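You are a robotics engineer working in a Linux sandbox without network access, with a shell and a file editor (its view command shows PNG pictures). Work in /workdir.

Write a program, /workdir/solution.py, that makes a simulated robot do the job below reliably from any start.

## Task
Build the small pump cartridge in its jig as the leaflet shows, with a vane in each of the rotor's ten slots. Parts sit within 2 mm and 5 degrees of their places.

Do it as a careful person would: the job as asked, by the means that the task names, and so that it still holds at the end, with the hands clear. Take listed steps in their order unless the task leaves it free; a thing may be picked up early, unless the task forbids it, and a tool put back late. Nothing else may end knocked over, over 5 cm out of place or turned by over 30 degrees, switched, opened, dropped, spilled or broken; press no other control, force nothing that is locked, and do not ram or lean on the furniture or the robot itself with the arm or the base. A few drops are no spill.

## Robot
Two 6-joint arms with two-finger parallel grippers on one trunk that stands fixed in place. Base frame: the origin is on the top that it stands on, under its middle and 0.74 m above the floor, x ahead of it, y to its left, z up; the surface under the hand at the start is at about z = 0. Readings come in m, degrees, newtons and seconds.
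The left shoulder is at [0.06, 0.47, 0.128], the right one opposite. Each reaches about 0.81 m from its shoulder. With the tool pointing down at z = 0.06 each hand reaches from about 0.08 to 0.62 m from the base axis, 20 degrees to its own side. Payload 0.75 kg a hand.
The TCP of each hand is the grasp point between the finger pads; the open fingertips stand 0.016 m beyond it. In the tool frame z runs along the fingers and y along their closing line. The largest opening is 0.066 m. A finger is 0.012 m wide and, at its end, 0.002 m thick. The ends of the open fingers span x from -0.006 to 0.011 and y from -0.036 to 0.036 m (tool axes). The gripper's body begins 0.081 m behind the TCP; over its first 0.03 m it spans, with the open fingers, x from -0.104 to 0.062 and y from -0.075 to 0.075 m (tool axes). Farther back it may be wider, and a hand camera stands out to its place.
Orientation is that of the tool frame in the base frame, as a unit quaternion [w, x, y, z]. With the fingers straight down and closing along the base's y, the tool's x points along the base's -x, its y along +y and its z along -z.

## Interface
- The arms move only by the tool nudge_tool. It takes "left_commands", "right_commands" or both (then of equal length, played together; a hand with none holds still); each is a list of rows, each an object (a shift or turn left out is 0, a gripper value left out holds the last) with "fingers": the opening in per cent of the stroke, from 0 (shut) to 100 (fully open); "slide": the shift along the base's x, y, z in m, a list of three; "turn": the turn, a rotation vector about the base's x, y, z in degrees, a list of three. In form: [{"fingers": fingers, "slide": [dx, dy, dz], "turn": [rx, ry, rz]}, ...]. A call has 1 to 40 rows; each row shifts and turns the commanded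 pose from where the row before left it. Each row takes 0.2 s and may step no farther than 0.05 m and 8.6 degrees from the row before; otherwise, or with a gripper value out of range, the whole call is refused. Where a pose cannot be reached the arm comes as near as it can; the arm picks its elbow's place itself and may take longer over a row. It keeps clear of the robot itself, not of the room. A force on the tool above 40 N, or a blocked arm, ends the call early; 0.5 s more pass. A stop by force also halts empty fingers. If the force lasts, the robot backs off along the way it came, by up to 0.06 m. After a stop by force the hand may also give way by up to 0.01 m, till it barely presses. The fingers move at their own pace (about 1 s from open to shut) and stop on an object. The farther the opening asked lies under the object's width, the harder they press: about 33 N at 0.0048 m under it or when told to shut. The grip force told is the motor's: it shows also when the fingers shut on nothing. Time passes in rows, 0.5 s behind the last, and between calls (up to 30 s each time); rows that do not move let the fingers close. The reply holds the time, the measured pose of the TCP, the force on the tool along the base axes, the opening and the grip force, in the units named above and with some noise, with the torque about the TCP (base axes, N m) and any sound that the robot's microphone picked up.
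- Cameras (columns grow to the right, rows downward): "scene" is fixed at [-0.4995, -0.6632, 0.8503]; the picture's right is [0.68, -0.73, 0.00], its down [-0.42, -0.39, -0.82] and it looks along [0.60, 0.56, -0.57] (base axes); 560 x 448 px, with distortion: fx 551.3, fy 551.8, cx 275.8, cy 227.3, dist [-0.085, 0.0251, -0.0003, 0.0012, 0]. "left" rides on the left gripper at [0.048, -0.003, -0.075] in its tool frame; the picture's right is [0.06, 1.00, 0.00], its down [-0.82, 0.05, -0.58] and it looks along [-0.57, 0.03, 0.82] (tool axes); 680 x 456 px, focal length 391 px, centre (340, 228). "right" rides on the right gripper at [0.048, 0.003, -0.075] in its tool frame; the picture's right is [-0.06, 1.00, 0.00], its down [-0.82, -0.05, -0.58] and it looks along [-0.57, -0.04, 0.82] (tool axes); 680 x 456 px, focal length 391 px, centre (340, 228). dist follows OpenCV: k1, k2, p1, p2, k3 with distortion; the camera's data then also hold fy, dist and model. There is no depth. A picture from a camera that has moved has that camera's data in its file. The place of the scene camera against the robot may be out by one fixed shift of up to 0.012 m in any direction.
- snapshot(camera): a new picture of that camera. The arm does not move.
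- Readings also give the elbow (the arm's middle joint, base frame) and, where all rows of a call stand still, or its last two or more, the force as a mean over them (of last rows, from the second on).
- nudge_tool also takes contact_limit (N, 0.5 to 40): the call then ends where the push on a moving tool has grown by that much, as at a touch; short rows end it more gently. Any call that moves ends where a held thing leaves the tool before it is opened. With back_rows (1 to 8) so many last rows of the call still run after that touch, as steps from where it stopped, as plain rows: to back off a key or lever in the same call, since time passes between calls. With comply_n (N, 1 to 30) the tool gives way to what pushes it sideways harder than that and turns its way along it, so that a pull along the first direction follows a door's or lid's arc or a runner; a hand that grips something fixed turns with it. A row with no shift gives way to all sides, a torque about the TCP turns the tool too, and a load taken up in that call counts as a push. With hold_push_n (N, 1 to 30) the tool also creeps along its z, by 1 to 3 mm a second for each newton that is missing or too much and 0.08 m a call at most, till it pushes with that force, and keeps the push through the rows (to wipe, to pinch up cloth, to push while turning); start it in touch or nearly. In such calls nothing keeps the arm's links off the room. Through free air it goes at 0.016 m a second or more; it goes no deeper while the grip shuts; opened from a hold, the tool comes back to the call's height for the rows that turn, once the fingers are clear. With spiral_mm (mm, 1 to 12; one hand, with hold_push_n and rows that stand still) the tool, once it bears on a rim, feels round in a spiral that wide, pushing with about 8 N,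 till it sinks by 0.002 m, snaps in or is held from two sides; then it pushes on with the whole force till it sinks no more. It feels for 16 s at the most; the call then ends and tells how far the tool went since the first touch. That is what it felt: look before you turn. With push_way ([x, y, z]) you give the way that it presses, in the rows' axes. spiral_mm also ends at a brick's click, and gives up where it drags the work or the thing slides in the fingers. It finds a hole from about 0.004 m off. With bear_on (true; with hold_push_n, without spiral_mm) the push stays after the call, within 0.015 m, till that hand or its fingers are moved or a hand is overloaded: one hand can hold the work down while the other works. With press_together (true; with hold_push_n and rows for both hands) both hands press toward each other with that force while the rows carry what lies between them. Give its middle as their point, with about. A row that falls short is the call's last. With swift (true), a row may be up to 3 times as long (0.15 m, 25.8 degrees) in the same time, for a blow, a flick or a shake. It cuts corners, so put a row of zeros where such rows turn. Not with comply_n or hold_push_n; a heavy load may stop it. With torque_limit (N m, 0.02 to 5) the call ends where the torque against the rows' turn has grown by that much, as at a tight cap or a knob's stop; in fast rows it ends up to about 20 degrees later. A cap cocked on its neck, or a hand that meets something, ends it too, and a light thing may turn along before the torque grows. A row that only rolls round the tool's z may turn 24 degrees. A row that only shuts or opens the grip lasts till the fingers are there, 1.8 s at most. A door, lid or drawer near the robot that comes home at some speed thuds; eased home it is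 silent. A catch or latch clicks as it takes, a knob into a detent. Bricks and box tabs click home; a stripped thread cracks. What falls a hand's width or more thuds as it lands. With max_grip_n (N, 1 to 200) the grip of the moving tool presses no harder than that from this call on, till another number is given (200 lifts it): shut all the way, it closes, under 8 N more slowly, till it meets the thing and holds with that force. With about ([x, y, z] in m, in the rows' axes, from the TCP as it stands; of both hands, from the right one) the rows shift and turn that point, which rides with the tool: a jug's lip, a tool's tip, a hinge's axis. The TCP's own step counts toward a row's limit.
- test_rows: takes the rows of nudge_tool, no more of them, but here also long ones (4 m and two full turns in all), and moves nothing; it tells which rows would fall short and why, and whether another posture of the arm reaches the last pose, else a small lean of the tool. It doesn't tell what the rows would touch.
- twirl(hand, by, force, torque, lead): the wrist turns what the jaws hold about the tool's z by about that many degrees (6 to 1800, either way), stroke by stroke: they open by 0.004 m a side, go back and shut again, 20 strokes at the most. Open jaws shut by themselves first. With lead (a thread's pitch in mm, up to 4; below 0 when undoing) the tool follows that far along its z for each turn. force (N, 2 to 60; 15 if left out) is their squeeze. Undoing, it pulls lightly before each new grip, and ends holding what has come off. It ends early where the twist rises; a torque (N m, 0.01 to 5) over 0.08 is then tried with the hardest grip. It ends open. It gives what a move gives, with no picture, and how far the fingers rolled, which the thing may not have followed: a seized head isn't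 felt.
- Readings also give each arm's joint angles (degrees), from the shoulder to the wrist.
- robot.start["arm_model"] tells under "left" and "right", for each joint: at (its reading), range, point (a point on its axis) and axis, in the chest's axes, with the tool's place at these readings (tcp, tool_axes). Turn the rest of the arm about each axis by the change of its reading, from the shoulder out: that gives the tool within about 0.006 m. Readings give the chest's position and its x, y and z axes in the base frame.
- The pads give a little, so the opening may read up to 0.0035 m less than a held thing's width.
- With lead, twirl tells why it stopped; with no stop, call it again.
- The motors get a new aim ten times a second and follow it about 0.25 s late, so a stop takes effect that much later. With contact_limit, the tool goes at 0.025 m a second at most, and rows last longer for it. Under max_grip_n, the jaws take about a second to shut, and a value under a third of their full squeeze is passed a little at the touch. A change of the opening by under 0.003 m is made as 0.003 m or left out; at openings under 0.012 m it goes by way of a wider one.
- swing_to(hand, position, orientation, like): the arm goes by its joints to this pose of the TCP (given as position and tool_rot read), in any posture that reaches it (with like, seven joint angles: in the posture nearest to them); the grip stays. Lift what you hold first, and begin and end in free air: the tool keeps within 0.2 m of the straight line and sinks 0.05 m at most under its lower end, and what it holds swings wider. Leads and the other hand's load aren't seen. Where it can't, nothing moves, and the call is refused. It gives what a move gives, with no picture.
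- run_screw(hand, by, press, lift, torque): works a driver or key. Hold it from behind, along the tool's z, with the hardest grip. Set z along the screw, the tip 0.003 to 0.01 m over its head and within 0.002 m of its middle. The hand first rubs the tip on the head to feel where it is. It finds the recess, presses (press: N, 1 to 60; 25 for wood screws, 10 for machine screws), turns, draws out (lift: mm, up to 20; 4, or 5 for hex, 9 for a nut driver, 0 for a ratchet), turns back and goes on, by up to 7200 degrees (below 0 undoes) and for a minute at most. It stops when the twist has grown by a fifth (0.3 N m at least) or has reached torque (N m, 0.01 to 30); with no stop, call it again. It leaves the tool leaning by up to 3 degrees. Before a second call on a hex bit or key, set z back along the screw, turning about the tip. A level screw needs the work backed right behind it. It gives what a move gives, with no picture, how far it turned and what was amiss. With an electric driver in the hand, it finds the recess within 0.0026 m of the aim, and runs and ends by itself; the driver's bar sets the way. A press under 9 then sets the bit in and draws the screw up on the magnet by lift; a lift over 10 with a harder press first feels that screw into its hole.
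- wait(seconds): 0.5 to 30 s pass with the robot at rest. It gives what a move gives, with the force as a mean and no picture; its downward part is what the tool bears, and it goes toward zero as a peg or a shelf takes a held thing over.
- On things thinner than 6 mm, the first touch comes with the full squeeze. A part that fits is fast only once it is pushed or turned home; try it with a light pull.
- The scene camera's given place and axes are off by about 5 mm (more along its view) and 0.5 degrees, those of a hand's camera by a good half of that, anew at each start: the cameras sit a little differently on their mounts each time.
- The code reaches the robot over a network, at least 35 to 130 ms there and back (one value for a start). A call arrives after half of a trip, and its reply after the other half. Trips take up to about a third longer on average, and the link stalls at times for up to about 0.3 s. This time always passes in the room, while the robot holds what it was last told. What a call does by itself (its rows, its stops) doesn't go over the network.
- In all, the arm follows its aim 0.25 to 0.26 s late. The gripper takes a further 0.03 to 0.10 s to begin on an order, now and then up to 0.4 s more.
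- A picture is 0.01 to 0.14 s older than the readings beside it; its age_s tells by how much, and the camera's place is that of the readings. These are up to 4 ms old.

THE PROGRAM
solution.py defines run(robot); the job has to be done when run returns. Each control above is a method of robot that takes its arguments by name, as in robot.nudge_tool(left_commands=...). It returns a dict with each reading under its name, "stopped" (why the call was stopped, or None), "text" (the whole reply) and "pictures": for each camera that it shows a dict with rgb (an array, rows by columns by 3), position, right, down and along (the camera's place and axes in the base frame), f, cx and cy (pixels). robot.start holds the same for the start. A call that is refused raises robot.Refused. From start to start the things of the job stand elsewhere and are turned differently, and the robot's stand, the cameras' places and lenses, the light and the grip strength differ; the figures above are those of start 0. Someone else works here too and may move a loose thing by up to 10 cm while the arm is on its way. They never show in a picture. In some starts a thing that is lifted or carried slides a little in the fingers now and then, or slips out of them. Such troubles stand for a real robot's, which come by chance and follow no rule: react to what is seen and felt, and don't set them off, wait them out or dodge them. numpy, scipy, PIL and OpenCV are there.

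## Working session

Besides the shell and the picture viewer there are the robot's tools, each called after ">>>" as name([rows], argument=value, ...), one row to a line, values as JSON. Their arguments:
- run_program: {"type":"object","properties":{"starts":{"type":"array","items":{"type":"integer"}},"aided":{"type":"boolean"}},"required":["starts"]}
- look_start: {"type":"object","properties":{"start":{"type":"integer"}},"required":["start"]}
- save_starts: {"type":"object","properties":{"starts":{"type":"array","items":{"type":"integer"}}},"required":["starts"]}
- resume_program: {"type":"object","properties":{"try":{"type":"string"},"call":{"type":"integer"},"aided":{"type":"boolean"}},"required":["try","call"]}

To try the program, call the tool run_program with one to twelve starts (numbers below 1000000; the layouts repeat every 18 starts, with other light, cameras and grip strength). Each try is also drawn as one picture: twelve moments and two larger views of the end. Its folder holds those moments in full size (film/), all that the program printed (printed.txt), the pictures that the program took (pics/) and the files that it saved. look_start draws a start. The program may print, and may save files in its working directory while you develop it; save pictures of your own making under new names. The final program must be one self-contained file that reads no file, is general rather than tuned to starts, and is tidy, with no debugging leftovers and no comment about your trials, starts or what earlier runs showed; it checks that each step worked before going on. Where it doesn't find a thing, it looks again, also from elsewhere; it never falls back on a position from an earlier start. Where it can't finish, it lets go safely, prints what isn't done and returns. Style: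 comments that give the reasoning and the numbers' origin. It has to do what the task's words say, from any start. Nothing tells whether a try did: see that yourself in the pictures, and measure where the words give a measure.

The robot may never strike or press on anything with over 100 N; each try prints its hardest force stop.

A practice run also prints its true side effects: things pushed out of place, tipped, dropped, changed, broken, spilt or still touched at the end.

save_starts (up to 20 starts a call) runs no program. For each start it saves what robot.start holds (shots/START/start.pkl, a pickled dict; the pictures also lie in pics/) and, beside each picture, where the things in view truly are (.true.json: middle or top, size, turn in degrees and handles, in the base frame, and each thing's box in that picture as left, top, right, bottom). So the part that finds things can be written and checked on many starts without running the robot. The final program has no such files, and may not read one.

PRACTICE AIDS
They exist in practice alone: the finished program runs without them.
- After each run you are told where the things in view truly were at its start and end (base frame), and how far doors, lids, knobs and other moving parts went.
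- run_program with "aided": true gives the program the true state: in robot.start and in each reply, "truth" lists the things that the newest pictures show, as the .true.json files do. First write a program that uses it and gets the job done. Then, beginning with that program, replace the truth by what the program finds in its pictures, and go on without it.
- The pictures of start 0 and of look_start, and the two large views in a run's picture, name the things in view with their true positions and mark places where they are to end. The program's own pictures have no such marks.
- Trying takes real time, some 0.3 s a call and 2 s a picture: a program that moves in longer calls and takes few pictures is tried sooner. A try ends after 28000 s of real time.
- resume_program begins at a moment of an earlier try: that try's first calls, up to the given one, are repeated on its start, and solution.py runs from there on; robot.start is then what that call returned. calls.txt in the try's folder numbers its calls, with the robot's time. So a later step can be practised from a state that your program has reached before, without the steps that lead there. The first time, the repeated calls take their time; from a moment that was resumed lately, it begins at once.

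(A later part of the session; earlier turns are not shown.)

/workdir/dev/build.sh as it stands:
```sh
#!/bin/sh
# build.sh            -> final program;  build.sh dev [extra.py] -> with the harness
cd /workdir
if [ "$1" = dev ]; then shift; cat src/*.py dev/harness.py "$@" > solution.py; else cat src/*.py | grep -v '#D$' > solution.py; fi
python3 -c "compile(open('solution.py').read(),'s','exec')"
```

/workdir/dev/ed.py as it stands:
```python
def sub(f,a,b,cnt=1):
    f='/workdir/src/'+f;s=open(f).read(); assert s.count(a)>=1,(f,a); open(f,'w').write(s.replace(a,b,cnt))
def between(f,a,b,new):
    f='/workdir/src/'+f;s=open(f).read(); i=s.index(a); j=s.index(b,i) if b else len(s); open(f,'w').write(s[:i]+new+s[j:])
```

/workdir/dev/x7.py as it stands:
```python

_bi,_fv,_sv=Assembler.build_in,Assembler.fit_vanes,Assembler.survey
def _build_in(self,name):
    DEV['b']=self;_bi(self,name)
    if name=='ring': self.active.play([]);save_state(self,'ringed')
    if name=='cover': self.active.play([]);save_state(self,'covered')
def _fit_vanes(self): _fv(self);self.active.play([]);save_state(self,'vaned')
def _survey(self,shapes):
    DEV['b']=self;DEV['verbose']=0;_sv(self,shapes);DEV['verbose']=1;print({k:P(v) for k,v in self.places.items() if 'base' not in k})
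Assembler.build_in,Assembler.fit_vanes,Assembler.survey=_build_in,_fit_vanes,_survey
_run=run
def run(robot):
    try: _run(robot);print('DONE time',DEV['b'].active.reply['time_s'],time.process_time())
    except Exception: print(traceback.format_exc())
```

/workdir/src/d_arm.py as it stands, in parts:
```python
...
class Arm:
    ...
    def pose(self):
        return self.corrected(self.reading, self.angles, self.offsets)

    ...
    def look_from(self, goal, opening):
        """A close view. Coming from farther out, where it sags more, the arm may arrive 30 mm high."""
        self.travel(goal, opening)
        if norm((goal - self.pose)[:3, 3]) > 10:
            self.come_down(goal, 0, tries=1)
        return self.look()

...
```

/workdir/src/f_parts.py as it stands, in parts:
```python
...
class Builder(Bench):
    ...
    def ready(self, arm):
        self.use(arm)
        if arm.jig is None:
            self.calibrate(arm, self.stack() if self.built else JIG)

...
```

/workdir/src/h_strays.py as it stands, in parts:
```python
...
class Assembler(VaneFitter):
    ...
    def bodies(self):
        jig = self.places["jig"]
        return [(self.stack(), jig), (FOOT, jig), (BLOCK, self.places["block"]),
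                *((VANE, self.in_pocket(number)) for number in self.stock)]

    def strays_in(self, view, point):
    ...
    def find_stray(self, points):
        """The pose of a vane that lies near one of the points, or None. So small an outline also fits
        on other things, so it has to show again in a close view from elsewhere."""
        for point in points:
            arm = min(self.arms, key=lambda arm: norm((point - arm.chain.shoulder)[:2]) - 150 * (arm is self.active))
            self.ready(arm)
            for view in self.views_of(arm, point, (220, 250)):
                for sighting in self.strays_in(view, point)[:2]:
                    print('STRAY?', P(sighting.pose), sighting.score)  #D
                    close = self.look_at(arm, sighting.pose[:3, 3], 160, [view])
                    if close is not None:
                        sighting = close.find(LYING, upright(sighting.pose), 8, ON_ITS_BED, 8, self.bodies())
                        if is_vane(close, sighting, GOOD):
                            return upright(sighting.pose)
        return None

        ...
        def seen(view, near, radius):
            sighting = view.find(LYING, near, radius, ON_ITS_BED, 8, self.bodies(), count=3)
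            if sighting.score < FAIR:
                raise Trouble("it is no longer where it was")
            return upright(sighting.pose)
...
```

```bash
cd /workdir; cat src/b_shapes.py src/c_vision.py
```

```text
# ---------------------------------------------------------------- what the things look like
# All sizes were measured in close pictures from many sides. Each thing has its origin in
# the middle of its underside; x runs through the dowel pins (or their holes, or a slot).

JIG_TOP = 14.0
PLATE_TOP = 32.0
SHAFT_TOP = 73.0
PIN_TOP = 75.0
PIN_X = 38.8
BODY = 34.0                       # height of the rotor, the ring and the vanes
STACK_TOP = PLATE_TOP + BODY
ROTOR_RADIUS = 31.0
SLOT_PITCH = 36.0
SLOT_FOOT = 20.7                  # radius at which a slot begins
RING_RADIUS = 46.0
RING_BORE = (31.7, 34.5)          # half axes of the cam
BOSS_RADIUS, BOSS_TOP = 18.3, 28.0
VANE_WIDTH, VANE_THICKNESS = 9.6, 2.8
BLOCK_TOP = 16.0
POCKETS = [np.array([x, y, 4.0]) for x in (-19.0, 19.0) for y in (-60.0, -30.0, 0.0, 30.0, 60.0)]
BOLT_HOLES = [polar(40.0, angle)[:2] for angle in (48, 132, 228, 312)]
PIN_HOLES = [(-PIN_X, 0.0), (PIN_X, 0.0)]
FINGERTIP = np.array([3.5, 0.0, 15.3])   # middle of the pads' end, in the tool frame

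# edges: rows of (point, tangent, dark), where dark is 1 if the left side is the darker one,
#     -1 if the right side is, and 0 if that depends on the light
# posts: upright cylinders (x, y, radius, from z, to z), whose outline depends on the viewer
# solid: tells which points lie inside, so that hidden edges are left out
# faces: heights of the edges that are seen from anywhere above, used in searching
# period: the turn after which the thing looks the same
Shape = namedtuple("Shape", "name edges posts solid faces period")


def cam_radius(angle):
    return 1 / norm(polar(1, angle)[:2] / RING_BORE)


def arc(radius, z, centre=(0, 0), span=(0, 360), dark=0, spacing=2.0):
    """Edge samples on a level circle or ellipse, anticlockwise."""
    a, b = np.broadcast_to(radius, 2)
    count = max(3, int(np.radians(span[1] - span[0]) * a / spacing))
    t = np.radians(span[0] + (span[1] - span[0]) * (np.arange(count) + 0.5) / count)
    points = np.c_[centre[0] + a * np.cos(t), centre[1] + b * np.sin(t), np.full(count, z)]
    return np.c_[points, unit(np.c_[-a * np.sin(t), b * np.cos(t), 0 * t]), np.full(count, dark)]


def line(start, end, dark=0, spacing=2.0):
    start, way = np.array(start, float), np.subtract(end, start)
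    count = max(2, int(norm(way) / spacing))
    points = start + np.outer((np.arange(count) + 0.5) / count, way)
    return np.c_[points, np.tile(unit(way), (count, 1)), np.full(count, dark)]


def rectangle(half_x, half_y, z, corner, dark=0, spacing=2.0):
    """The four sides of a level rectangle without its corners, anticlockwise."""
    sides = [line([half_x, corner - half_y, z], [half_x, half_y - corner, z], dark, spacing),
             line([half_x - corner, half_y, z], [corner - half_x, half_y, z], dark, spacing)]
    return repeated(sides, (0, 180))


def moved(edges, T):
    return np.c_[apply(T, edges[:, :3]), edges[:, 3:6] @ T[:3, :3].T, edges[:, 6]]


def repeated(pieces, angles):
    return np.vstack([moved(np.vstack(pieces), level((0, 0, 0), angle)) for angle in angles])


def in_post(points, radius, top, centre=(0, 0), bottom=-1.0):
    """Solids are kept 0.3 mm small, so that they do not hide their own edges."""
    x, y, z = np.moveaxis(points, -1, 0)
    return (np.hypot(x - centre[0], y - centre[1]) < radius - 0.3) & (z > bottom) & (z < top - 0.3)


def in_box(points, half_x, half_y, top):
    x, y, z = np.moveaxis(points, -1, 0)
    return (abs(x) < half_x - 0.3) & (abs(y) < half_y - 0.3) & (z > 0.3) & (z < top - 0.3)


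def plate_shape():
    port = [arc(34.3, PLATE_TOP, span=(25, 65), dark=1), arc(31.3, PLATE_TOP, span=(25, 65), dark=-1),
            arc(1.5, PLATE_TOP, polar(32.8, 64.9), (95, 215), dark=1),
            arc(1.5, PLATE_TOP, polar(32.8, 25.1), (235, 355), dark=1)]
    edges = [arc(45.66, PLATE_TOP, spacing=3), arc(6.24, SHAFT_TOP), repeated(port, (0, 90, 180, 270))]
    edges += [arc(2.08, PLATE_TOP, hole, dark=1, spacing=1.3) for hole in BOLT_HOLES]
    edges += [arc(1.6, PIN_TOP, pin, spacing=1.2) for pin in PIN_HOLES]
    posts = [(0, 0, 8.64, PLATE_TOP + 3, SHAFT_TOP - 3)]
    posts += [(x, y, 2.41, PLATE_TOP + 3, PIN_TOP - 2) for x, y in PIN_HOLES]

    def solid(p):
        return (in_post(p, RING_RADIUS - 0.3, PLATE_TOP) | in_post(p, 8.4, SHAFT_TOP - 1)
                | in_post(abs(p), 2.2, PIN_TOP - 1, PIN_HOLES[1]))
    return Shape("plate", np.vstack(edges), posts, solid, (PLATE_TOP,), 180)


def foot_shape():
    return Shape("foot", rectangle(51.7, 64.7, JIG_TOP, corner=12), [], lambda p: in_box(p, 51.7, 64.7, JIG_TOP),
                 (JIG_TOP,), 180)


def jig_shape():
    """The plate with the jig's foot. The plate can turn in it, so this is only for finding it."""
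    return PLATE._replace(name="jig", edges=np.vstack([PLATE.edges, FOOT.edges[::2]]), faces=(JIG_TOP, PLATE_TOP))


def rotor_shape():
    half = 1.9
    sector = [arc(30.65, BODY, span=(5, 31)), arc(ROTOR_RADIUS, 0, span=(5, 31), spacing=4),
              line([SLOT_FOOT, 1.4, BODY], [SLOT_FOOT, -1.4, BODY], spacing=0.9),
              line([SLOT_FOOT + 0.7, -half, BODY], [30, -half, BODY], spacing=1.2),
              line([30, half, BODY], [SLOT_FOOT + 0.7, half, BODY], spacing=1.2)]
    edges = np.vstack([arc(9.5, BODY), repeated(sector, np.arange(10) * SLOT_PITCH)])
    return Shape("rotor", edges, [(0, 0, ROTOR_RADIUS, 2, BODY - 2)],
                 lambda p: in_post(p, ROTOR_RADIUS - 0.3, BODY), (BODY,), SLOT_PITCH)


def ring_shape():
    edges = [arc(45.6, BODY, spacing=3), arc(RING_RADIUS, 0, spacing=5),
             arc((32.4, 35.15), BODY, spacing=3), arc(RING_BORE, 0, spacing=5)]
    edges += [arc(2.8, BODY, hole, dark=1, spacing=1.2) for hole in BOLT_HOLES + PIN_HOLES]

    def solid(p):
        in_bore = np.hypot(p[..., 0] / RING_BORE[0], p[..., 1] / RING_BORE[1]) < 1.02
        return in_post(p, RING_RADIUS - 0.3, BODY) & ~in_bore
    return Shape("ring", np.vstack(edges), [(0, 0, RING_RADIUS, 2, BODY - 2)], solid, (BODY,), 180)


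def filled_ring_shape():
    """The ring round the rotor: the gap between them is nearly black, and hides the bore's wall."""
    edges = [arc(45.6, BODY, spacing=3), arc(RING_RADIUS, 0, spacing=5), arc((31.9, 34.7), BODY - 0.5, dark=1)]
    edges += [arc(2.4, BODY - 0.4, hole, dark=1, spacing=1.2) for hole in BOLT_HOLES]
    edges += [arc(2.8, BODY, hole, spacing=1.2) for hole in PIN_HOLES]
    return RING._replace(edges=np.vstack(edges), solid=lambda p: in_post(p, RING_RADIUS - 0.3, BODY - 0.8))


def cover_shape():
    top, notch_x, notch_y = 12.0, 13.8, 34.7
    half = [arc(45.7, top, span=(-70, 70), spacing=3), arc(RING_RADIUS, 0, span=(-70, 70), spacing=5),
            line([-12, notch_y, top], [12, notch_y, top])]
    half += [line([x, notch_y + 0.5, top], [x, 43, top], spacing=1.4) for x in (-notch_x, notch_x)]
    edges = [repeated(half, (0, 180)), arc(BOSS_RADIUS - 0.3, BOSS_TOP, spacing=3),
             arc(BOSS_RADIUS, top, spacing=4), arc(11.0, BOSS_TOP, spacing=3), arc(9.0, BOSS_TOP, spacing=3)]
    edges += [arc(2.8, top, hole, dark=1, spacing=1.2) for hole in BOLT_HOLES + PIN_HOLES]

    def solid(p):
        in_notch = (abs(p[..., 0]) < notch_x + 0.3) & (abs(p[..., 1]) > notch_y - 0.3)
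        return in_post(p, RING_RADIUS - 0.3, top) & ~in_notch | in_post(p, BOSS_RADIUS - 0.3, BOSS_TOP)
    return Shape("cover", np.vstack(edges), [(0, 0, BOSS_RADIUS, top + 1, BOSS_TOP - 1)], solid,
                 (top, BOSS_TOP), 180)


def block_shape():
    mouth = rectangle(5.75, 2.5, BLOCK_TOP, corner=0.6)
    edges = [rectangle(36, 77, BLOCK_TOP, corner=7, spacing=3), rectangle(36, 77, 0, corner=7, dark=1, spacing=4)]
    edges += [moved(mouth, pose([x, y, 0])) for x, y, _ in POCKETS]
    return Shape("block", np.vstack(edges), [], lambda p: in_box(p, 36, 77, BLOCK_TOP), (BLOCK_TOP,), 180)


def vane_shape(length, width):
    x, y = length / 2, width / 2
    edges = [rectangle(x, y, z, corner=0.4, spacing=0.6) for z in (0, BODY)]
    edges += [line([i, j, 1], [i, j, BODY - 1], spacing=1.5) for i in (-x, x) for j in (-y, y)]
    return Shape("vane", np.vstack(edges), [], lambda p: in_box(p, x, y, BODY), (BODY,), 180)


def lying_shape():
    """A vane on its face. Its ends get as many samples as its sides, or any two long edges would pass for it."""
    x, y, top = BODY / 2, VANE_WIDTH / 2 - 0.2, VANE_THICKNESS
    ends = [line([x, 0.6 - y, z], [x, y - 0.6, z], spacing=0.4) for z in (0, top)]
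    sides = [line([x - 0.6, y, z], [0.6 - x, y, z], spacing=1.5) for z in (0, top)]
    return Shape("vane", repeated(ends + sides, (0, 180)), [], lambda p: in_box(p, x, y, top), (top,), 180)


def combined(bodies):
    """One shape for upright bodies (shape, pose) that sit on each other, the uppermost last."""
    edges = np.vstack([moved(shape.edges, T) for shape, T in bodies])
    posts = [(*apply(T, [x, y, 0])[:2], radius, low + T[2, 3], high + T[2, 3])
             for shape, T in bodies for x, y, radius, low, high in shape.posts]
    top, seat = bodies[-1]
    return Shape("jig", edges, posts, lambda p: np.any([shape.solid(apply(inv(T), p)) for shape, T in bodies], 0),
                 tuple(z + seat[2, 3] for z in top.faces), 180)


def finger_corners(opening, side):
    """Corners of a finger's outline as its own camera sees it, in the tool frame."""
    corners = np.array([[-17.93, 4.56, -30.0], [-1.52, 0, 15.3], [8.48, 0, 15.3], [8.48, 1.55, 15.3],
                        [14.39, 15.33, -15.0]])
    return (corners + [0, opening / 2, 0]) * [1, side, 1]


def finger_shape(opening):
    edges = []
    for side in (-1, 1):
        corners = finger_corners(opening, side)
        for a, b, spacing in zip(corners, corners[1:], (1.6, 0.6, 0.5, 1.2)):
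            edges.append(line(a + 0.12 * (b - a), b - 0.12 * (b - a), dark=-side, spacing=spacing))
    return Shape("fingers", np.vstack(edges), [], lambda p: np.zeros(p.shape[:-1], bool), (), 360)


PLATE, FOOT, ROTOR, RING, COVER = plate_shape(), foot_shape(), rotor_shape(), ring_shape(), cover_shape()
JIG, FILLED_RING, BLOCK = jig_shape(), filled_ring_shape(), block_shape()
# The fingers close along a vane's y: on its faces, or, where it has to be picked up, on its edges.
VANE, EDGEWISE = vane_shape(VANE_WIDTH, VANE_THICKNESS), vane_shape(VANE_THICKNESS, VANE_WIDTH)
LYING = lying_shape()


# ---------------------------------------------------------------- finding things in a picture

Sighting = namedtuple("Sighting", "pose score seen")   # score: how well the edges agree, 0 to 1
# How many pixels to each side a fit looks for an edge, round by round; WIDE may start 4 mm off.
NARROW, WIDE = (6, 4, 3, 2, 2), (16, 12, 8, 6, 4, 3, 2, 2)


def best_of(shape, sightings):
    """One that is mostly hidden counts for less."""
    return max(sightings, key=lambda s: s.score * min(1.0, s.seen / (0.4 * len(shape.edges))),
               default=Sighting(None, 0.0, 0))


def has_room(shape, T, others):
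    """Whether a thing could lie so, rather than in the bench or in other bodies."""
    core = apply(T, shape.edges[:, :3] * [0.97, 0.97, 0.6] + UP * 0.2 * shape.faces[-1])
    return core[:, 2].min() > -5 and all(other.solid(apply(inv(place), core)).mean() < 0.2 for other, place in others)


class View:
    """A picture from a hand's camera, with the pose of that camera."""

    def __init__(self, picture, tool, mount, opening):
        self.rgb = picture["rgb"].astype(np.float32)
        self.smooth = cv2.GaussianBlur(self.rgb, (0, 0), 0.7)
        self.focal = picture["f"]
        self.middle = np.array([picture["cx"], picture["cy"]]) - 0.5
        self.size = np.array(self.rgb.shape[1::-1])
        self.tool, self.mount = tool, mount
        self.free = np.ones(self.rgb.shape[:2], np.uint8)
        if opening is not None:
            self.mask_fingers(opening)

    @property
    def camera(self):
        return self.tool @ self.mount

    def foreseen(self, tool):
        """The same view from another pose of the tool, to tell what would be seen from there."""
        view = copy.copy(self)
        view.tool = tool
        return view

    def mask_fingers(self, opening):
        """Each finger hides a wedge, and its carriage all that lies beside and below that."""
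        for side in (-1, 1):
            corners = finger_corners(opening, side)
            outline = self.project(apply(self.tool, corners))
            root = outline[-2] + 1.9 * (outline[-1] - outline[-2])
            outward = 900 * unit(self.project(apply(self.tool, corners[-1] + [0, side, 0])) - outline[-1])
            polygon = np.vstack([outline[1] + 3 * (outline[0] - outline[1]), outline[1:-1], root,
                                 root + outward, root + outward + [0, 900]])
            cv2.fillPoly(self.free, [np.round(polygon).astype(np.int32)], 0)
        self.free = cv2.erode(self.free, np.ones((5, 5), np.uint8))

    def project(self, points):
        local = apply(inv(self.camera), points)
        return local[..., :2] / np.maximum(local[..., 2:], 1.0) * self.focal + self.middle

    def shows(self, pixels, border=3):
        inside = ((pixels > border) & (pixels < self.size - 1 - border)).all(-1)
        column, row = np.moveaxis(np.clip(pixels, 0, self.size - 1).astype(int), -1, 0)
        return inside & (self.free[row, column] > 0)

    def colours(self, pixels, picture=None):
        pixels = pixels.astype(np.float32)
        return cv2.remap(self.smooth if picture is None else picture, pixels[..., 0], pixels[..., 1],
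                         cv2.INTER_CUBIC, borderMode=cv2.BORDER_REPLICATE)

    def unhidden(self, points, bodies):
        """Which points have a clear line to the camera past the bodies (shape, pose)."""
        ways = unit(self.camera[:3, 3] - points)
        clear = self.shows(self.project(points))
        for shape, T in bodies:
            first = np.maximum(((apply(T, UP * 20) - points) * ways).sum(1) - 55, 0)
            rays = points[:, None] + (first[:, None] + np.r_[1.2, 2, 3, 4.5, 6:110:2])[..., None] * ways[:, None]
            clear[clear] = ~shape.solid(apply(inv(T), rays[clear])).any(1)
        return clear

    def outline(self, shape, T, others=()):
        """The edge samples that should be seen: their points in the thing's frame, their
        pixels, the direction to their left in the picture and their dark side."""
        edges = [shape.edges]
        eye = apply(inv(T), self.camera[:3, 3])
        for x, y, radius, low, high in shape.posts:
            way = eye[:2] - (x, y)
            spread = np.degrees(np.arccos(min(1.0, radius / norm(way))))
            for angle in bearing(way) + np.array([-spread, spread]):
                foot = polar(radius, angle) + (x, y, 0)
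                edges.append(line(foot + UP * low, foot + UP * high, spacing=3))
        edges = np.vstack(edges)
        edges = edges[self.unhidden(apply(T, edges[:, :3]), [(shape, T), *others])]
        pixels = self.project(apply(T, edges[:, :3]))
        along = unit(self.project(apply(T, edges[:, :3] + 0.1 * edges[:, 3:6])) - pixels)
        return edges[:, :3], pixels, along[:, ::-1] * [1, -1], edges[:, 6]

    def nearest_edges(self, pixels, normals, dark, reach):
        """Offset and contrast of the best edge within reach pixels across each sample."""
        across = np.arange(-reach - 1, reach + 1.01, 0.5)
        spots = pixels[:, None] + across[:, None] * normals[:, None]
        colours = self.colours(spots)
        slope = colours[:, 2:] - colours[:, :-2]
        contrast = np.linalg.norm(slope, axis=2) * (slope.sum(2) * dark[:, None] <= 0)
        before, here, after = contrast[:, :-2], contrast[:, 1:-1], contrast[:, 2:]
        across = across[2:-2]
        peaks = (here >= before) & (here >= after) & self.shows(spots[:, 2:-2], 1)
        merit = np.sqrt(here) * peaks * np.exp(-0.5 * (across / (0.8 * reach)) ** 2)
        best = np.arange(len(pixels)), merit.argmax(1)
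        bend = np.minimum(before[best] - 2 * here[best] + after[best], -1e-6)
        offset = across[best[1]] + 0.5 * np.clip(0.5 * (before[best] - after[best]) / bend, -0.5, 0.5)
        return offset, here[best] * (merit[best] > 0)

    def agreement(self, pixels, normals, dark):
        """The share of samples that lie on an edge of their own direction, less those across one."""
        offset, contrast = self.nearest_edges(pixels, normals, dark, 2.5)
        spots = pixels + offset[:, None] * normals
        along = normals[:, ::-1] * [1, -1]
        sides = self.colours(spots[:, None] + 0.5 * np.stack([along, -along], 1))
        lengthwise = ((sides[:, 0] - sides[:, 1]) ** 2).sum(1)
        straight = (contrast ** 2 - lengthwise) / (contrast ** 2 + lengthwise + 25)
        return float(np.mean(straight * np.exp(-0.5 * offset ** 2)))

    def fit(self, shape, guess, slack, others=(), reaches=NARROW):
        """Pulls a thing's outline onto the picture's edges. slack holds how far the pose may
        lie from the guess: along and about the guess's own x, y and z."""
        T = guess
        stiffness = 1.0 / np.square(slack)
        for reach in reaches:
            points, pixels, normals, dark = self.outline(shape, T, others)
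            if len(points) < 12:
                return Sighting(T, 0.0, 0)
            offset, contrast = self.nearest_edges(pixels, normals, dark, reach)
            found = pixels + offset[:, None] * normals
            trust = np.clip((contrast - 4) / 20, 0, 1)

            def misses(twist):
                return ((self.project(apply(guess @ nudged(np.eye(4), twist), points)) - found) * normals).sum(1)
            twist = twist_to(np.eye(4), inv(guess) @ T)
            miss = misses(twist)
            slopes = np.column_stack([(misses(twist + step) - miss) / 0.01 for step in 0.01 * np.eye(6)])
            change = np.zeros(6)
            for scale in (reach / 2, reach / 4, reach / 5):
                weighted = slopes.T * (trust / (1 + ((miss + slopes @ change) / scale) ** 2))
                change = -np.linalg.solve(weighted @ slopes + np.diag(stiffness), weighted @ miss + stiffness * twist)
            T = guess @ nudged(np.eye(4), twist + change)
        points, pixels, normals, dark = self.outline(shape, T, others)
        if len(points) < 12:
            return Sighting(T, 0.0, 0)
        return Sighting(T, self.agreement(pixels, normals, dark), len(points))

    def edge_directions(self, frame, z, grid):
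        """The picture as seen from straight above on one plane, reduced to the direction of
        its edges: a complex number of twice that angle, so that either polarity counts."""
        x, y = np.meshgrid(grid, grid)
        pixels = self.project(apply(frame, np.dstack([x, y, np.full(x.shape, z)])))
        distance = norm(apply(frame, UP * z) - self.camera[:3, 3])
        blurred = cv2.GaussianBlur(self.rgb, (0, 0), max(0.6, 0.45 * (grid[1] - grid[0]) * self.focal / distance))
        plan = self.colours(pixels, blurred)
        slope = (cv2.Sobel(plan, -1, 1, 0) + 1j * cv2.Sobel(plan, -1, 0, 1)) / 8
        shown = cv2.erode(self.shows(pixels).astype(np.uint8), np.ones((3, 3), np.uint8))
        return (slope ** 2).sum(2) / ((abs(slope) ** 2).sum(2) + 40) * shown

    def search(self, shape, frame, radius, yaws, count=1, cell=1.2):
        """The likeliest poses, each with its merit, of a thing that stands on the frame's plane
        within radius of its origin, by correlating edge directions."""
        half = int((radius + np.hypot(*shape.edges[:, :2].T).max()) / cell) + 2
        size = cv2.getOptimalDFTSize(2 * half)
        grid = (np.arange(size) - half) * cell
        spectra = [np.fft.fft2(self.edge_directions(frame, z, grid)) for z in shape.faces]
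        scores = []
        for yaw in yaws:
            total = 0
            for z, spectrum in zip(shape.faces, spectra):
                edges = moved(shape.edges[shape.edges[:, 2] == z], level((0, 0, 0), yaw))
                kernel = np.zeros((size, size), np.complex64)
                column, row = np.round(edges[:, :2].T / cell).astype(int)
                np.add.at(kernel, (row, column), -(edges[:, 3] + 1j * edges[:, 4]) ** 2)
                total = total + spectrum * np.fft.fft2(kernel).conj()
            scores.append(np.fft.ifft2(total).real)
        best, best_yaw = np.max(scores, 0), np.argmax(scores, 0)
        best[np.hypot(*np.meshgrid(grid, grid)) > radius] = 0
        poses = []
        for _ in range(count):
            row, column = np.unravel_index(best.argmax(), best.shape)
            poses.append((best[row, column], frame @ level((grid[column], grid[row], 0), yaws[best_yaw[row, column]])))
            best[np.hypot(*np.meshgrid(grid - grid[column], grid - grid[row])) < 12] = 0
        return poses

    def find(self, shape, frame, radius, slack, yaw_range=180, others=(), count=1, cell=1.2, reaches=NARROW):
        """Search, then fit; the best sighting."""
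        reach = min(yaw_range, shape.period / 2)
        yaws = np.linspace(-reach, reach, 2 * int(reach / 3.5) + 1)
        return best_of(shape, [self.fit(shape, guess, slack, others, reaches)
                               for _, guess in self.search(shape, frame, radius, yaws, count, cell)])

    def find_askew(self, shape, centre, radius, heights, others):
        """Finds a round part that may lie on something or lean on it. Its circles alone
        pick the likely heights and tilts; only for those is its turn searched."""
        circles = shape._replace(edges=repeated([shape.edges], np.arange(12) * shape.period / 12))
        tilts = [polar(tilt, 360 * i / count) for tilt, count in ((0, 1), (9, 6), (18, 10), (28, 14), (40, 16))
                 for i in range(count)]
        guesses = [guess for height in heights for tilt in tilts
                   for guess in self.search(circles, pose((*centre[:2], height), rot(tilt)), radius, [0], 2, 2.0)]
        picked = []
        for _, guess in sorted(guesses, key=lambda pair: -pair[0]):
            # Seen edge-on, the top would pass for any straight line.
            facing = unit(self.camera[:3, 3] - apply(guess, UP * shape.faces[-1])) @ guess[:3, 2]
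            if len(picked) < 20 and facing > 0.35 and has_room(shape, guess, others):
                picked += [guess] * (sum(norm((guess - T)[:3, 3]) < 20 for T in picked) < 5)
        sightings = [self.find(shape, T, 4, [10, 10, 15, 10, 10, 10], others=others) for T in picked]
        return best_of(shape, [s for s in sightings if has_room(shape, s.pose, others)])
```

```bash
cd /workdir; cat > dev/e.py <<'EOF'
from ed import *
sub('h_strays.py','''        self.ready(arm)
        lying = seen(arm.look_from(''','''        jig = self.places["jig"]
        self.ready(arm)
        lying = pose((self.places["jig"] - jig)[:3, 3]) @ lying   # the other arm may have found it, and sees all shifted
        lying = seen(arm.look_from(''')
EOF
cd dev && python3 e.py; cd ..; awk 'length>120 && !/#D$/ {print FILENAME": "FNR": "length}' src/*.py; sed -n 1,200p dev/harness.py; sh dev/build.sh dev dev/x7.py; ls runs | tail -3
```

```text
src/h_strays.py: 83: 121

# ---- DEV HARNESS (not in the final program)
import pickle, time, traceback
np.set_printoptions(linewidth=200, suppress=True, precision=2)
import builtins
_LOG = open('log.txt', 'a', buffering=1)
def print(*a, file=None, **k): builtins.print(*a, file=file or _LOG, **k)
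DEV = dict(n=0, calls=0, verbose=1)
_look = Arm.look
def _dev_look(self):
    v = _look(self); DEV['n'] += 1; v.n = DEV['n']; v.side = self.side
    pickle.dump(dict(jpg=cv2.imencode('.png', v.rgb.astype(np.uint8))[1], f=v.focal, tool=v.tool, mount=self.mount, opening=self.opening, side=self.side,
                     reading=self.reading, angles=self.angles, t=self.reply['time_s']), open('v%03d.pkl' % v.n, 'wb'))
    return v
Arm.look = _dev_look
FITS = []
def P(T): return '(%.1f %.1f %.1f y%.1f t%.1f)' % (*T[:3, 3], yaw_of(T), tilt_of(T))
def PT(T): return '(%.1f %.1f %.1f)' % tuple(T[:3, 3])
_depth = [0]
def _wrap(name):
    orig = getattr(View, name)
    def f(self, shape, *a, **k):
        _depth[0] += 1
        try: s = orig(self, shape, *a, **k)
        finally: _depth[0] -= 1
        if not _depth[0]:
            n = getattr(self, 'n', 0); others = k.get('others', a[2] if name == 'fit' and len(a) > 2 else a[4] if name == 'find' and len(a) > 4 else ()); FITS.append((n, shape.name, s.pose, s.score, self.outline(shape, s.pose, others)[1].astype(np.float32)))
            pickle.dump(FITS, open('fits.pkl', 'wb'))
            if DEV['verbose']: print(' v%d %s %s %s sc %.2f n%d' % (n, name, shape.name, P(s.pose), s.score, s.seen))
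        return s
    setattr(View, name, f)
_wrap('fit'); _wrap('find')
_note = Arm.note
MOVES = []
def _dev_note(self, reply):
    _note(self, reply); DEV['calls'] += 1
    with open('moves.txt', 'a') as f:
        print('%d t%.1f %s %s F%s w%.1f g%.0f %s' % (DEV['calls'], reply['time_s'], self.side[0], PT(self.pose), np.round(self.force), self.opening, reply[self.side + '_grip_force'], DEV.pop('sent', '')), file=f)
    extra = {k: v for k, v in reply.items() if 'sound' in k or 'heard' in k}
    if self.stopped or extra: print(' !! t%.1f' % reply['time_s'], self.side, self.stopped, extra, PT(self.pose))
Arm.note = _dev_note
_play = Arm.play
def _dev_play(self, twists, opening=None, rest=1):
    options=''
    DEV['sent'] = 'sent %d %s %s %s' % (len(twists), np.round(np.sum(twists, 0), 1) if len(twists) else '', '' if opening is None else 'op%.1f' % opening, options or '')
    return _play(self, twists, opening, rest)
Arm.play = _dev_play
def save_state(b, name):
    d = dict(places=b.places, built={k: v[1] for k, v in b.built.items()}, stock=b.stock, empty=b.empty, active=b.active.side,
             arms=[dict(offsets=a.offsets, mount=a.mount, lead=a.lead, jig=a.jig, mount_known=a.mount_known) for a in b.arms])
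    pickle.dump(d, open(name + '.pkl', 'wb')); print('STATE', name, 'time', b.active.reply['time_s'])
def load_state(b, path):
    d = pickle.load(open(path, 'rb')); S = {s.name: s for s in (ROTOR, FILLED_RING, COVER)}
    b.places, b.stock, b.empty = d["places"], d["stock"], d["empty"]; b.built = {k: (S[k], v) for k, v in d['built'].items()}
    for a, s in zip(b.arms, d['arms']):
        a.__dict__.update(s)
        if a.side == d['active']: b.active = a
def fix_start(robot, s):
    st = pickle.load(open('/workdir/shots/%d/start.pkl' % s, 'rb'))
    for k in st: robot.start.setdefault(k, st[k])
    robot.start['pictures'] = st['pictures']
# ---- injected drops
import random
DROP = dict(rate=None, left=0, rng=random.Random(), tag='')
_play2 = Arm.play
def truth(robot, word):
    for cam in ('scene',):
        for t in robot.snapshot(camera=cam).get('truth', []):
            if word in t['name'] and (word != 'vane' or t['name'] == 'small vane' and (t['tilt'] > 8 or not 0.019 < t['centre'][2] < 0.023 and abs(t['centre'][2] - .049) > .002)):
                print('TRUTH', t['name'], np.array(t['centre']) * 1000, 'yaw', t['yaw'], 'tilt', t['tilt'])
def _drop_play(self, twists, opening=None, rest=1):
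    if self.holding and opening is None and DROP['left'] > 0 and len(twists):
        t = DROP['rng'].expovariate(DROP['rate']) / 0.2
        if t < len(twists) + 5:
            n = min(int(t), len(twists)); DROP['left'] -= 1; w = self.opening
            _play2(self, list(twists[:n]), None, 0) if n else None
            print('DROP', DROP['tag'], PT(self.pose), 'jig', PT(self.jig))
            _play2(self, [], max(w + 4, 12.5), 3); p = self.reading
            if w > 11: _play2(self, [np.r_[0, 0, 6, 0, 0, 0]] * 3, None, 1)
            truth(self.robot, DROP['tag'])
            raise Slip('it slipped out of the fingers')
    return _play2(self, twists, opening, rest)
Arm.play = _drop_play
050_start167
050_start171
050_start177
```

```bash
cd /workdir; sed -i 's/   # the other arm may have found it, and sees all shifted/   # if the other arm found it: the two see things apart/' src/h_strays.py; awk 'length>120 && !/#D$/ {print FILENAME": "FNR": "length}' src/*.py; sh dev/build.sh dev dev/x7.py; sed -n 78,86p src/h_strays.py
```

```text
            if sighting.score < FAIR:
                raise Trouble("it is no longer where it was")
            return upright(sighting.pose)
        jig = self.places["jig"]
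        self.ready(arm)
        lying = pose((self.places["jig"] - jig)[:3, 3]) @ lying   # if the other arm found it: the two see things apart
        lying = seen(arm.look_from(backed(lying @ pose([-10, 0, 0]) @ grasp, HOVER), EDGE_OPENING), lying, 30)
        for tries_left in (2, 1, 0):
            arm.come_down(raised(lying @ grasp, 12), 1.5)
```

>>> run_program(starts=[180,181,182,183,184,185,186,187,188,189,190,191])

```text
start 180: the program ran to its end; ended at 1009 s after 584 calls; force stops 0; side effects: none; picture: runs/051_start180/film.png
truly, at the start (base frame, m): slotted rotor middle [0.333, 0.179, 0.017], turned 109.0 degrees; small cam ring middle [0.122, 0.123, 0.017], turned 135.0 degrees; inlet cover middle [0.39, 0.047, 0.014], turned 22.0 degrees; small vane middle [0.156, -0.067, 0.021], turned 19.0 degrees; small vane middle [0.166, -0.096, 0.021], turned 19.0 degrees; small vane middle [0.175, -0.124, 0.021], turned 19.0 degrees; small vane middle [0.185, -0.152, 0.021], turned 19.0 degrees; small vane middle [0.195, -0.181, 0.021], turned 19.0 degrees; small vane middle [0.192, -0.055, 0.021], turned 19.0 degrees; small vane middle [0.201, -0.083, 0.021], turned 19.0 degrees; small vane middle [0.211, -0.112, 0.021], turned 19.0 degrees; small vane middle [0.221, -0.14, 0.021], turned 19.0 degrees; small vane middle [0.231, -0.168, 0.021], turned 19.0 degrees; outlet plate middle [0.27, 0.05, 0.041], turned -90.0 degrees; leaflet middle [0.573, 0.087, 0.133], turned -91.0 degrees; vane block middle [0.193, -0.118, 0.008], turned -71.0 degrees
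truly, at the end (base frame, m): small cam ring middle [0.27, 0.05, 0.049], turned -90.0 degrees; inlet cover middle [0.27, 0.05, 0.08], turned -90.0 degrees; vane block middle [0.198, -0.119, 0.008], turned -69.0 degrees; outlet plate middle [0.27, 0.05, 0.041], turned -90.0 degrees; box of nitrile gloves middle [0.62, -0.48, 0.033], turned -98.0 degrees

start 181: the program ran to its end; ended at 936 s after 540 calls; force stops 0; side effects: none; picture: runs/051_start181/film.png
truly, at the start (base frame, m): slotted rotor middle [0.461, 0.345, 0.017], turned -161.0 degrees; small cam ring middle [0.206, 0.384, 0.017], turned 45.0 degrees; inlet cover middle [0.397, 0.178, 0.014], turned 62.0 degrees; small vane middle [0.114, 0.05, 0.021], turned -4.0 degrees; small vane middle [0.112, 0.02, 0.021], turned -4.0 degrees; small vane middle [0.11, -0.01, 0.021], turned -4.0 degrees; small vane middle [0.108, -0.04, 0.021], turned -4.0 degrees; small vane middle [0.105, -0.07, 0.021], turned -4.0 degrees; small vane middle [0.152, 0.047, 0.021], turned -4.0 degrees; small vane middle [0.15, 0.017, 0.021], turned -4.0 degrees; small vane middle [0.148, -0.013, 0.021], turned -4.0 degrees; small vane middle [0.146, -0.043, 0.021], turned -4.0 degrees; small vane middle [0.143, -0.073, 0.021], turned -4.0 degrees; outlet plate middle [0.27, 0.05, 0.041], turned -90.0 degrees; vane block middle [0.129, -0.011, 0.008], turned -94.0 degrees; leaflet middle [0.605, -0.026, 0.133], turned -91.0 degrees
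truly, at the end (base frame, m): small cam ring middle [0.27, 0.05, 0.049], turned 89.0 degrees; inlet cover middle [0.27, 0.05, 0.08], turned 89.0 degrees; outlet plate middle [0.27, 0.05, 0.041], turned -91.0 degrees; box of nitrile gloves middle [0.62, -0.48, 0.033], turned -98.0 degrees; lid middle [0.62, 0.61, 0.153], turned -80.0 degrees

start 182: the program ran to its end; ended at 1032 s after 597 calls; force stops 0; side effects: none; picture: runs/051_start182/film.png
truly, at the start (base frame, m): slotted rotor middle [0.063, 0.178, 0.017], turned 92.0 degrees; small cam ring middle [0.438, 0.478, 0.017], turned 107.0 degrees; inlet cover middle [0.279, 0.34, 0.014], turned -89.0 degrees; small vane middle [0.328, 0.045, 0.021], turned -1.0 degrees; small vane middle [0.327, 0.015, 0.021], turned -1.0 degrees; small vane middle [0.327, -0.015, 0.021], turned -1.0 degrees; small vane middle [0.326, -0.045, 0.021], turned -1.0 degrees; small vane middle [0.325, -0.075, 0.021], turned -1.0 degrees; vane block middle [0.308, -0.015, 0.008], turned -91.0 degrees; outlet plate middle [0.27, 0.15, 0.041], turned -90.0 degrees; leaflet middle [0.525, 0.127, 0.133], turned -105.0 degrees
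truly, at the end (base frame, m): small cam ring middle [0.27, 0.15, 0.049], turned 89.0 degrees; inlet cover middle [0.27, 0.15, 0.08], turned -91.0 degrees; outlet plate middle [0.27, 0.15, 0.041], turned -91.0 degrees; leaflet middle [0.525, 0.127, 0.133], turned -105.0 degrees; box of nitrile gloves middle [0.62, -0.38, 0.033], turned -98.0 degrees; vane block middle [0.305, -0.01, 0.008], turned -91.0 degrees

start 183: the program ran to its end; ended at 971 s after 595 calls; force stops 0; side effects: none; picture: runs/051_start183/film.png
truly, at the start (base frame, m): slotted rotor middle [0.201, 0.313, 0.017], turned 138.0 degrees; small cam ring middle [0.319, 0.413, 0.017], turned 97.0 degrees; inlet cover middle [0.349, 0.207, 0.014], turned 50.0 degrees; small vane middle [0.102, 0.045, 0.021], turned 21.0 degrees; small vane middle [0.113, 0.017, 0.021], turned 21.0 degrees; small vane middle [0.124, -0.011, 0.021], turned 21.0 degrees; small vane middle [0.146, -0.067, 0.021], turned 21.0 degrees; small vane middle [0.138, 0.059, 0.021], turned 21.0 degrees; small vane middle [0.16, 0.003, 0.021], turned 21.0 degrees; vane block middle [0.142, -0.004, 0.008], turned -69.0 degrees; outlet plate middle [0.22, 0.15, 0.041], turned -90.0 degrees; leaflet middle [0.544, 0.085, 0.133], turned -93.0 degrees; lid middle [0.57, 0.71, 0.153], turned -80.0 degrees; penetrating oil can middle [0.57, 0.71, 0.081], turned -80.0 degrees
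truly, at the end (base frame, m): small cam ring middle [0.22, 0.15, 0.049], turned 89.0 degrees; inlet cover middle [0.22, 0.15, 0.08], turned 89.0 degrees; outlet plate middle [0.22, 0.15, 0.041], turned -91.0 degrees; box of nitrile gloves middle [0.57, -0.38, 0.033], turned -98.0 degrees; leaflet middle [0.544, 0.085, 0.133], turned -93.0 degrees

start 184: the program ran to its end; ended at 1074 s after 591 calls; force stops 0; side effects: none; picture: runs/051_start184/film.png
truly, at the start (base frame, m): slotted rotor middle [0.412, -0.072, 0.017], turned -142.0 degrees; small cam ring middle [0.237, 0.174, 0.017], turned 100.0 degrees; inlet cover middle [0.396, 0.193, 0.014], turned -159.0 degrees; small vane middle [0.153, -0.16, 0.021], turned 28.0 degrees; small vane middle [0.167, -0.186, 0.021], turned 28.0 degrees; small vane middle [0.181, -0.213, 0.021], turned 28.0 degrees; small vane middle [0.195, -0.239, 0.021], turned 28.0 degrees; small vane middle [0.209, -0.266, 0.021], turned 28.0 degrees; small vane middle [0.187, -0.142, 0.021], turned 28.0 degrees; small vane middle [0.201, -0.168, 0.021], turned 28.0 degrees; small vane middle [0.215, -0.195, 0.021], turned 28.0 degrees; small vane middle [0.229, -0.221, 0.021], turned 28.0 degrees; small vane middle [0.243, -0.248, 0.021], turned 28.0 degrees; lid middle [0.62, 0.56, 0.153], turned -80.0 degrees; penetrating oil can middle [0.62, 0.56, 0.081], turned -80.0 degrees; box of nitrile gloves middle [0.62, -0.53, 0.033], turned -98.0 degrees
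truly, at the end (base frame, m): small cam ring middle [0.27, 0.0, 0.049], turned 90.0 degrees; inlet cover middle [0.27, 0.0, 0.08], turned 90.0 degrees; vane block middle [0.201, -0.202, 0.008], turned -62.0 degrees; lid middle [0.62, 0.56, 0.153], turned -80.0 degrees; box of nitrile gloves middle [0.62, -0.53, 0.033], turned -98.0 degrees; penetrating oil can middle [0.62, 0.56, 0.081], turned -80.0 degrees; outlet plate middle [0.27, 0.0, 0.041], turned -90.0 degrees

start 185: the program ran to its end; ended at 1254 s after 685 calls; force stops 2, the hardest at 49 N; side effects: none; picture: runs/051_start185/film.png
truly, at the start (base frame, m): slotted rotor middle [0.04, 0.198, 0.017], turned -147.0 degrees; small cam ring middle [0.302, 0.461, 0.017], turned -63.0 degrees; inlet cover middle [0.293, 0.291, 0.014], turned 155.0 degrees; small vane middle [0.205, -0.033, 0.021], turned 23.0 degrees; small vane middle [0.216, -0.06, 0.021], turned 23.0 degrees; small vane middle [0.228, -0.088, 0.021], turned 23.0 degrees; small vane middle [0.24, -0.116, 0.021], turned 23.0 degrees; small vane middle [0.251, -0.143, 0.021], turned 23.0 degrees; small vane middle [0.24, -0.018, 0.021], turned 23.0 degrees; small vane middle [0.251, -0.045, 0.021], turned 23.0 degrees; small vane middle [0.263, -0.073, 0.021], turned 23.0 degrees; small vane middle [0.275, -0.101, 0.021], turned 23.0 degrees; small vane middle [0.286, -0.128, 0.021], turned 23.0 degrees; outlet plate middle [0.27, 0.15, 0.041], turned -90.0 degrees; vane block middle [0.245, -0.08, 0.008], turned -67.0 degrees; leaflet middle [0.535, 0.079, 0.133], turned -71.0 degrees
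truly, at the end (base frame, m): small cam ring middle [0.27, 0.15, 0.049], turned -91.0 degrees; inlet cover middle [0.27, 0.15, 0.08], turned 90.0 degrees; outlet plate middle [0.27, 0.15, 0.041], turned -91.0 degrees; vane block middle [0.246, -0.082, 0.008], turned -68.0 degrees; box of nitrile gloves middle [0.62, -0.38, 0.033], turned -98.0 degrees; leaflet middle [0.535, 0.079, 0.133], turned -71.0 degrees

start 186: the program ran to its end; ended at 918 s after 566 calls; force stops 0; side effects: none; picture: runs/051_start186/film.png
truly, at the start (base frame, m): slotted rotor middle [0.291, 0.164, 0.017], turned -179.0 degrees; small cam ring middle [0.256, 0.321, 0.017], turned -69.0 degrees; inlet cover middle [0.421, 0.179, 0.014], turned 174.0 degrees; small vane middle [0.171, -0.055, 0.021], turned -38.0 degrees; small vane middle [0.152, -0.078, 0.021], turned -38.0 degrees; small vane middle [0.134, -0.102, 0.021], turned -38.0 degrees; small vane middle [0.115, -0.125, 0.021], turned -38.0 degrees; small vane middle [0.096, -0.149, 0.021], turned -38.0 degrees; small vane middle [0.201, -0.078, 0.021], turned -38.0 degrees; small vane middle [0.182, -0.102, 0.021], turned -38.0 degrees; small vane middle [0.163, -0.125, 0.021], turned -38.0 degrees; small vane middle [0.145, -0.149, 0.021], turned -38.0 degrees; small vane middle [0.126, -0.172, 0.021], turned -38.0 degrees; outlet plate middle [0.27, 0.05, 0.041], turned -90.0 degrees; leaflet middle [0.604, -0.055, 0.133], turned -91.0 degrees; vane block middle [0.148, -0.113, 0.008], turned -128.0 degrees
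truly, at the end (base frame, m): small cam ring middle [0.27, 0.05, 0.049], turned -90.0 degrees; inlet cover middle [0.27, 0.05, 0.08], turned 90.0 degrees; vane block middle [0.153, -0.106, 0.008], turned -129.0 degrees; outlet plate middle [0.27, 0.05, 0.041], turned -90.0 degrees; box of nitrile gloves middle [0.62, -0.48, 0.033], turned -98.0 degrees; lid middle [0.62, 0.61, 0.153], turned -80.0 degrees

start 187: the program ran to its end; ended at 1559 s after 887 calls; force stops 0; side effects: none; picture: runs/051_start187/film.png
truly, at the start (base frame, m): slotted rotor middle [0.146, 0.233, 0.017], turned 161.0 degrees; small cam ring middle [0.365, 0.338, 0.017], turned 65.0 degrees; inlet cover middle [0.388, 0.067, 0.014], turned 162.0 degrees; box of nitrile gloves middle [0.62, -0.38, 0.033], turned -98.0 degrees; lid middle [0.62, 0.71, 0.153], turned -80.0 degrees; outlet plate middle [0.27, 0.15, 0.041], turned -90.0 degrees; penetrating oil can middle [0.62, 0.71, 0.081], turned -80.0 degrees; leaflet middle [0.56, 0.144, 0.133], turned -90.0 degrees
truly, at the end (base frame, m): slotted rotor middle [0.27, 0.15, 0.049], turned 99.0 degrees; small cam ring middle [0.27, 0.15, 0.049], turned 90.0 degrees; inlet cover middle [0.388, 0.067, 0.014], turned 162.0 degrees; small vane middle [0.289, 0.131, 0.049], turned -47.0 degrees; small vane middle [0.274, 0.123, 0.049], turned -83.0 degrees; small vane middle [0.246, 0.138, 0.049], turned -155.0 degrees; small vane middle [0.25, 0.17, 0.049], turned 133.0 degrees; small vane middle [0.294, 0.162, 0.049], turned 25.0 degrees; small vane middle [0.188, 0.083, 0.021], turned 58.0 degrees; small vane middle [0.296, 0.146, 0.049], turned -10.0 degrees; small vane middle [0.257, 0.126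, 0.049], turned -119.0 degrees; small vane middle [0.243, 0.155, 0.049], turned -10.0 degrees; small vane middle [0.266, 0.177, 0.049], turned 99.0 degrees; outlet plate middle [0.27, 0.15, 0.041], turned -90.0 degrees; leaflet middle [0.56, 0.144, 0.133], turned -90.0 degrees; box of nitrile gloves middle [0.62, -0.38, 0.033], turned -98.0 degrees

start 188: the program ran to its end; ended at 1003 s after 586 calls; force stops 0; side effects: none; picture: runs/051_start188/film.png
truly, at the start (base frame, m): slotted rotor middle [0.301, 0.16, 0.017], turned -8.0 degrees; small cam ring middle [0.135, 0.329, 0.017], turned -84.0 degrees; inlet cover middle [0.41, 0.244, 0.014], turned -157.0 degrees; small vane middle [0.175, -0.076, 0.021], turned -32.0 degrees; small vane middle [0.159, -0.102, 0.021], turned -32.0 degrees; small vane middle [0.144, -0.127, 0.021], turned -32.0 degrees; small vane middle [0.128, -0.153, 0.021], turned -32.0 degrees; small vane middle [0.112, -0.178, 0.021], turned -32.0 degrees; small vane middle [0.207, -0.096, 0.021], turned -32.0 degrees; small vane middle [0.192, -0.121, 0.021], turned -32.0 degrees; small vane middle [0.176, -0.147, 0.021], turned -32.0 degrees; small vane middle [0.16, -0.173, 0.021], turned -32.0 degrees; small vane middle [0.145, -0.198, 0.021], turned -32.0 degrees; outlet plate middle [0.27, 0.05, 0.041], turned -90.0 degrees; leaflet middle [0.534, -0.099, 0.133], turned -103.0 degrees; box of nitrile gloves middle [0.62, -0.48, 0.033], turned -98.0 degrees
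truly, at the end (base frame, m): small cam ring middle [0.27, 0.05, 0.049], turned 90.0 degrees; inlet cover middle [0.27, 0.05, 0.08], turned -90.0 degrees; vane block middle [0.16, -0.14, 0.008], turned -123.0 degrees; outlet plate middle [0.27, 0.05, 0.041], turned -90.0 degrees; box of nitrile gloves middle [0.62, -0.48, 0.033], turned -98.0 degrees; leaflet middle [0.534, -0.099, 0.133], turned -103.0 degrees; lid middle [0.62, 0.61, 0.153], turned -80.0 degrees

start 189: the program ran to its end; ended at 1024 s after 605 calls; force stops 0; side effects: none; picture: runs/051_start189/film.png
truly, at the start (base frame, m): slotted rotor middle [0.401, 0.178, 0.017], turned 77.0 degrees; small cam ring middle [0.341, 0.398, 0.017], turned -104.0 degrees; inlet cover middle [0.102, 0.22, 0.014], turned -139.0 degrees; small vane middle [0.296, -0.14, 0.021], turned 21.0 degrees; outlet plate middle [0.27, 0.15, 0.041], turned -90.0 degrees; vane block middle [0.257, -0.091, 0.008], turned -69.0 degrees; leaflet middle [0.599, 0.046, 0.133], turned -88.0 degrees; box of nitrile gloves middle [0.62, -0.38, 0.033], turned -98.0 degrees
truly, at the end (base frame, m): small cam ring middle [0.27, 0.15, 0.049], turned -90.0 degrees; inlet cover middle [0.27, 0.15, 0.08], turned -90.0 degrees; outlet plate middle [0.27, 0.15, 0.041], turned -90.0 degrees; vane block middle [0.258, -0.092, 0.008], turned -68.0 degrees; box of nitrile gloves middle [0.62, -0.38, 0.033], turned -98.0 degrees

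start 190: the program ran to its end; ended at 1237 s after 700 calls; force stops 0; side effects: none; picture: runs/051_start190/film.png
truly, at the start (base frame, m): slotted rotor middle [0.317, -0.075, 0.017], turned -81.0 degrees; small cam ring middle [0.065, 0.143, 0.017], turned -80.0 degrees; inlet cover middle [0.348, 0.115, 0.014], turned 25.0 degrees; lid middle [0.57, 0.51, 0.153], turned -80.0 degrees; penetrating oil can middle [0.57, 0.51, 0.081], turned -80.0 degrees; leaflet middle [0.515, -0.229, 0.133], turned -85.0 degrees; box of nitrile gloves middle [0.57, -0.58, 0.033], turned -98.0 degrees
truly, at the end (base frame, m): small cam ring middle [0.22, -0.05, 0.049], turned 90.0 degrees; inlet cover middle [0.22, -0.05, 0.08], turned -90.0 degrees; vane block middle [0.109, -0.232, 0.008], turned -111.0 degrees; lid middle [0.57, 0.51, 0.153], turned -80.0 degrees; leaflet middle [0.515, -0.229, 0.133], turned -85.0 degrees; penetrating oil can middle [0.57, 0.51, 0.081], turned -80.0 degrees; outlet plate middle [0.22, -0.05, 0.041], turned -90.0 degrees; box of nitrile gloves middle [0.57, -0.58, 0.033], turned -98.0 degrees

start 191: the program ran to its end; ended at 1087 s after 637 calls; force stops 0; side effects: none; picture: runs/051_start191/film.png
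truly, at the start (base frame, m): slotted rotor middle [0.195, 0.345, 0.017], turned -82.0 degrees; small cam ring middle [0.302, 0.509, 0.017], turned 72.0 degrees; inlet cover middle [0.417, 0.143, 0.014], turned 173.0 degrees; small vane middle [0.219, 0.046, 0.021], turned -3.0 degrees; small vane middle [0.218, 0.016, 0.021], turned -3.0 degrees; small vane middle [0.216, -0.014, 0.021], turned -3.0 degrees; small vane middle [0.214, -0.044, 0.021], turned -3.0 degrees; small vane middle [0.213, -0.074, 0.021], turned -3.0 degrees; small vane middle [0.254, -0.016, 0.021], turned -3.0 degrees; small vane middle [0.252, -0.046, 0.021], turned -3.0 degrees; vane block middle [0.235, -0.015, 0.008], turned -93.0 degrees; outlet plate middle [0.27, 0.15, 0.041], turned -90.0 degrees; leaflet middle [0.586, 0.065, 0.133], turned -89.0 degrees; lid middle [0.62, 0.71, 0.153], turned -80.0 degrees; penetrating oil can middle [0.62, 0.71, 0.081], turned -80.0 degrees
truly, at the end (base frame, m): small cam ring middle [0.27, 0.15, 0.049], turned -90.0 degrees; inlet cover middle [0.27, 0.15, 0.08], turned -90.0 degrees; outlet plate middle [0.27, 0.15, 0.041], turned -90.0 degrees; box of nitrile gloves middle [0.62, -0.38, 0.033], turned -98.0 degrees; vane block middle [0.235, -0.009, 0.008], turned -93.0 degrees
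```

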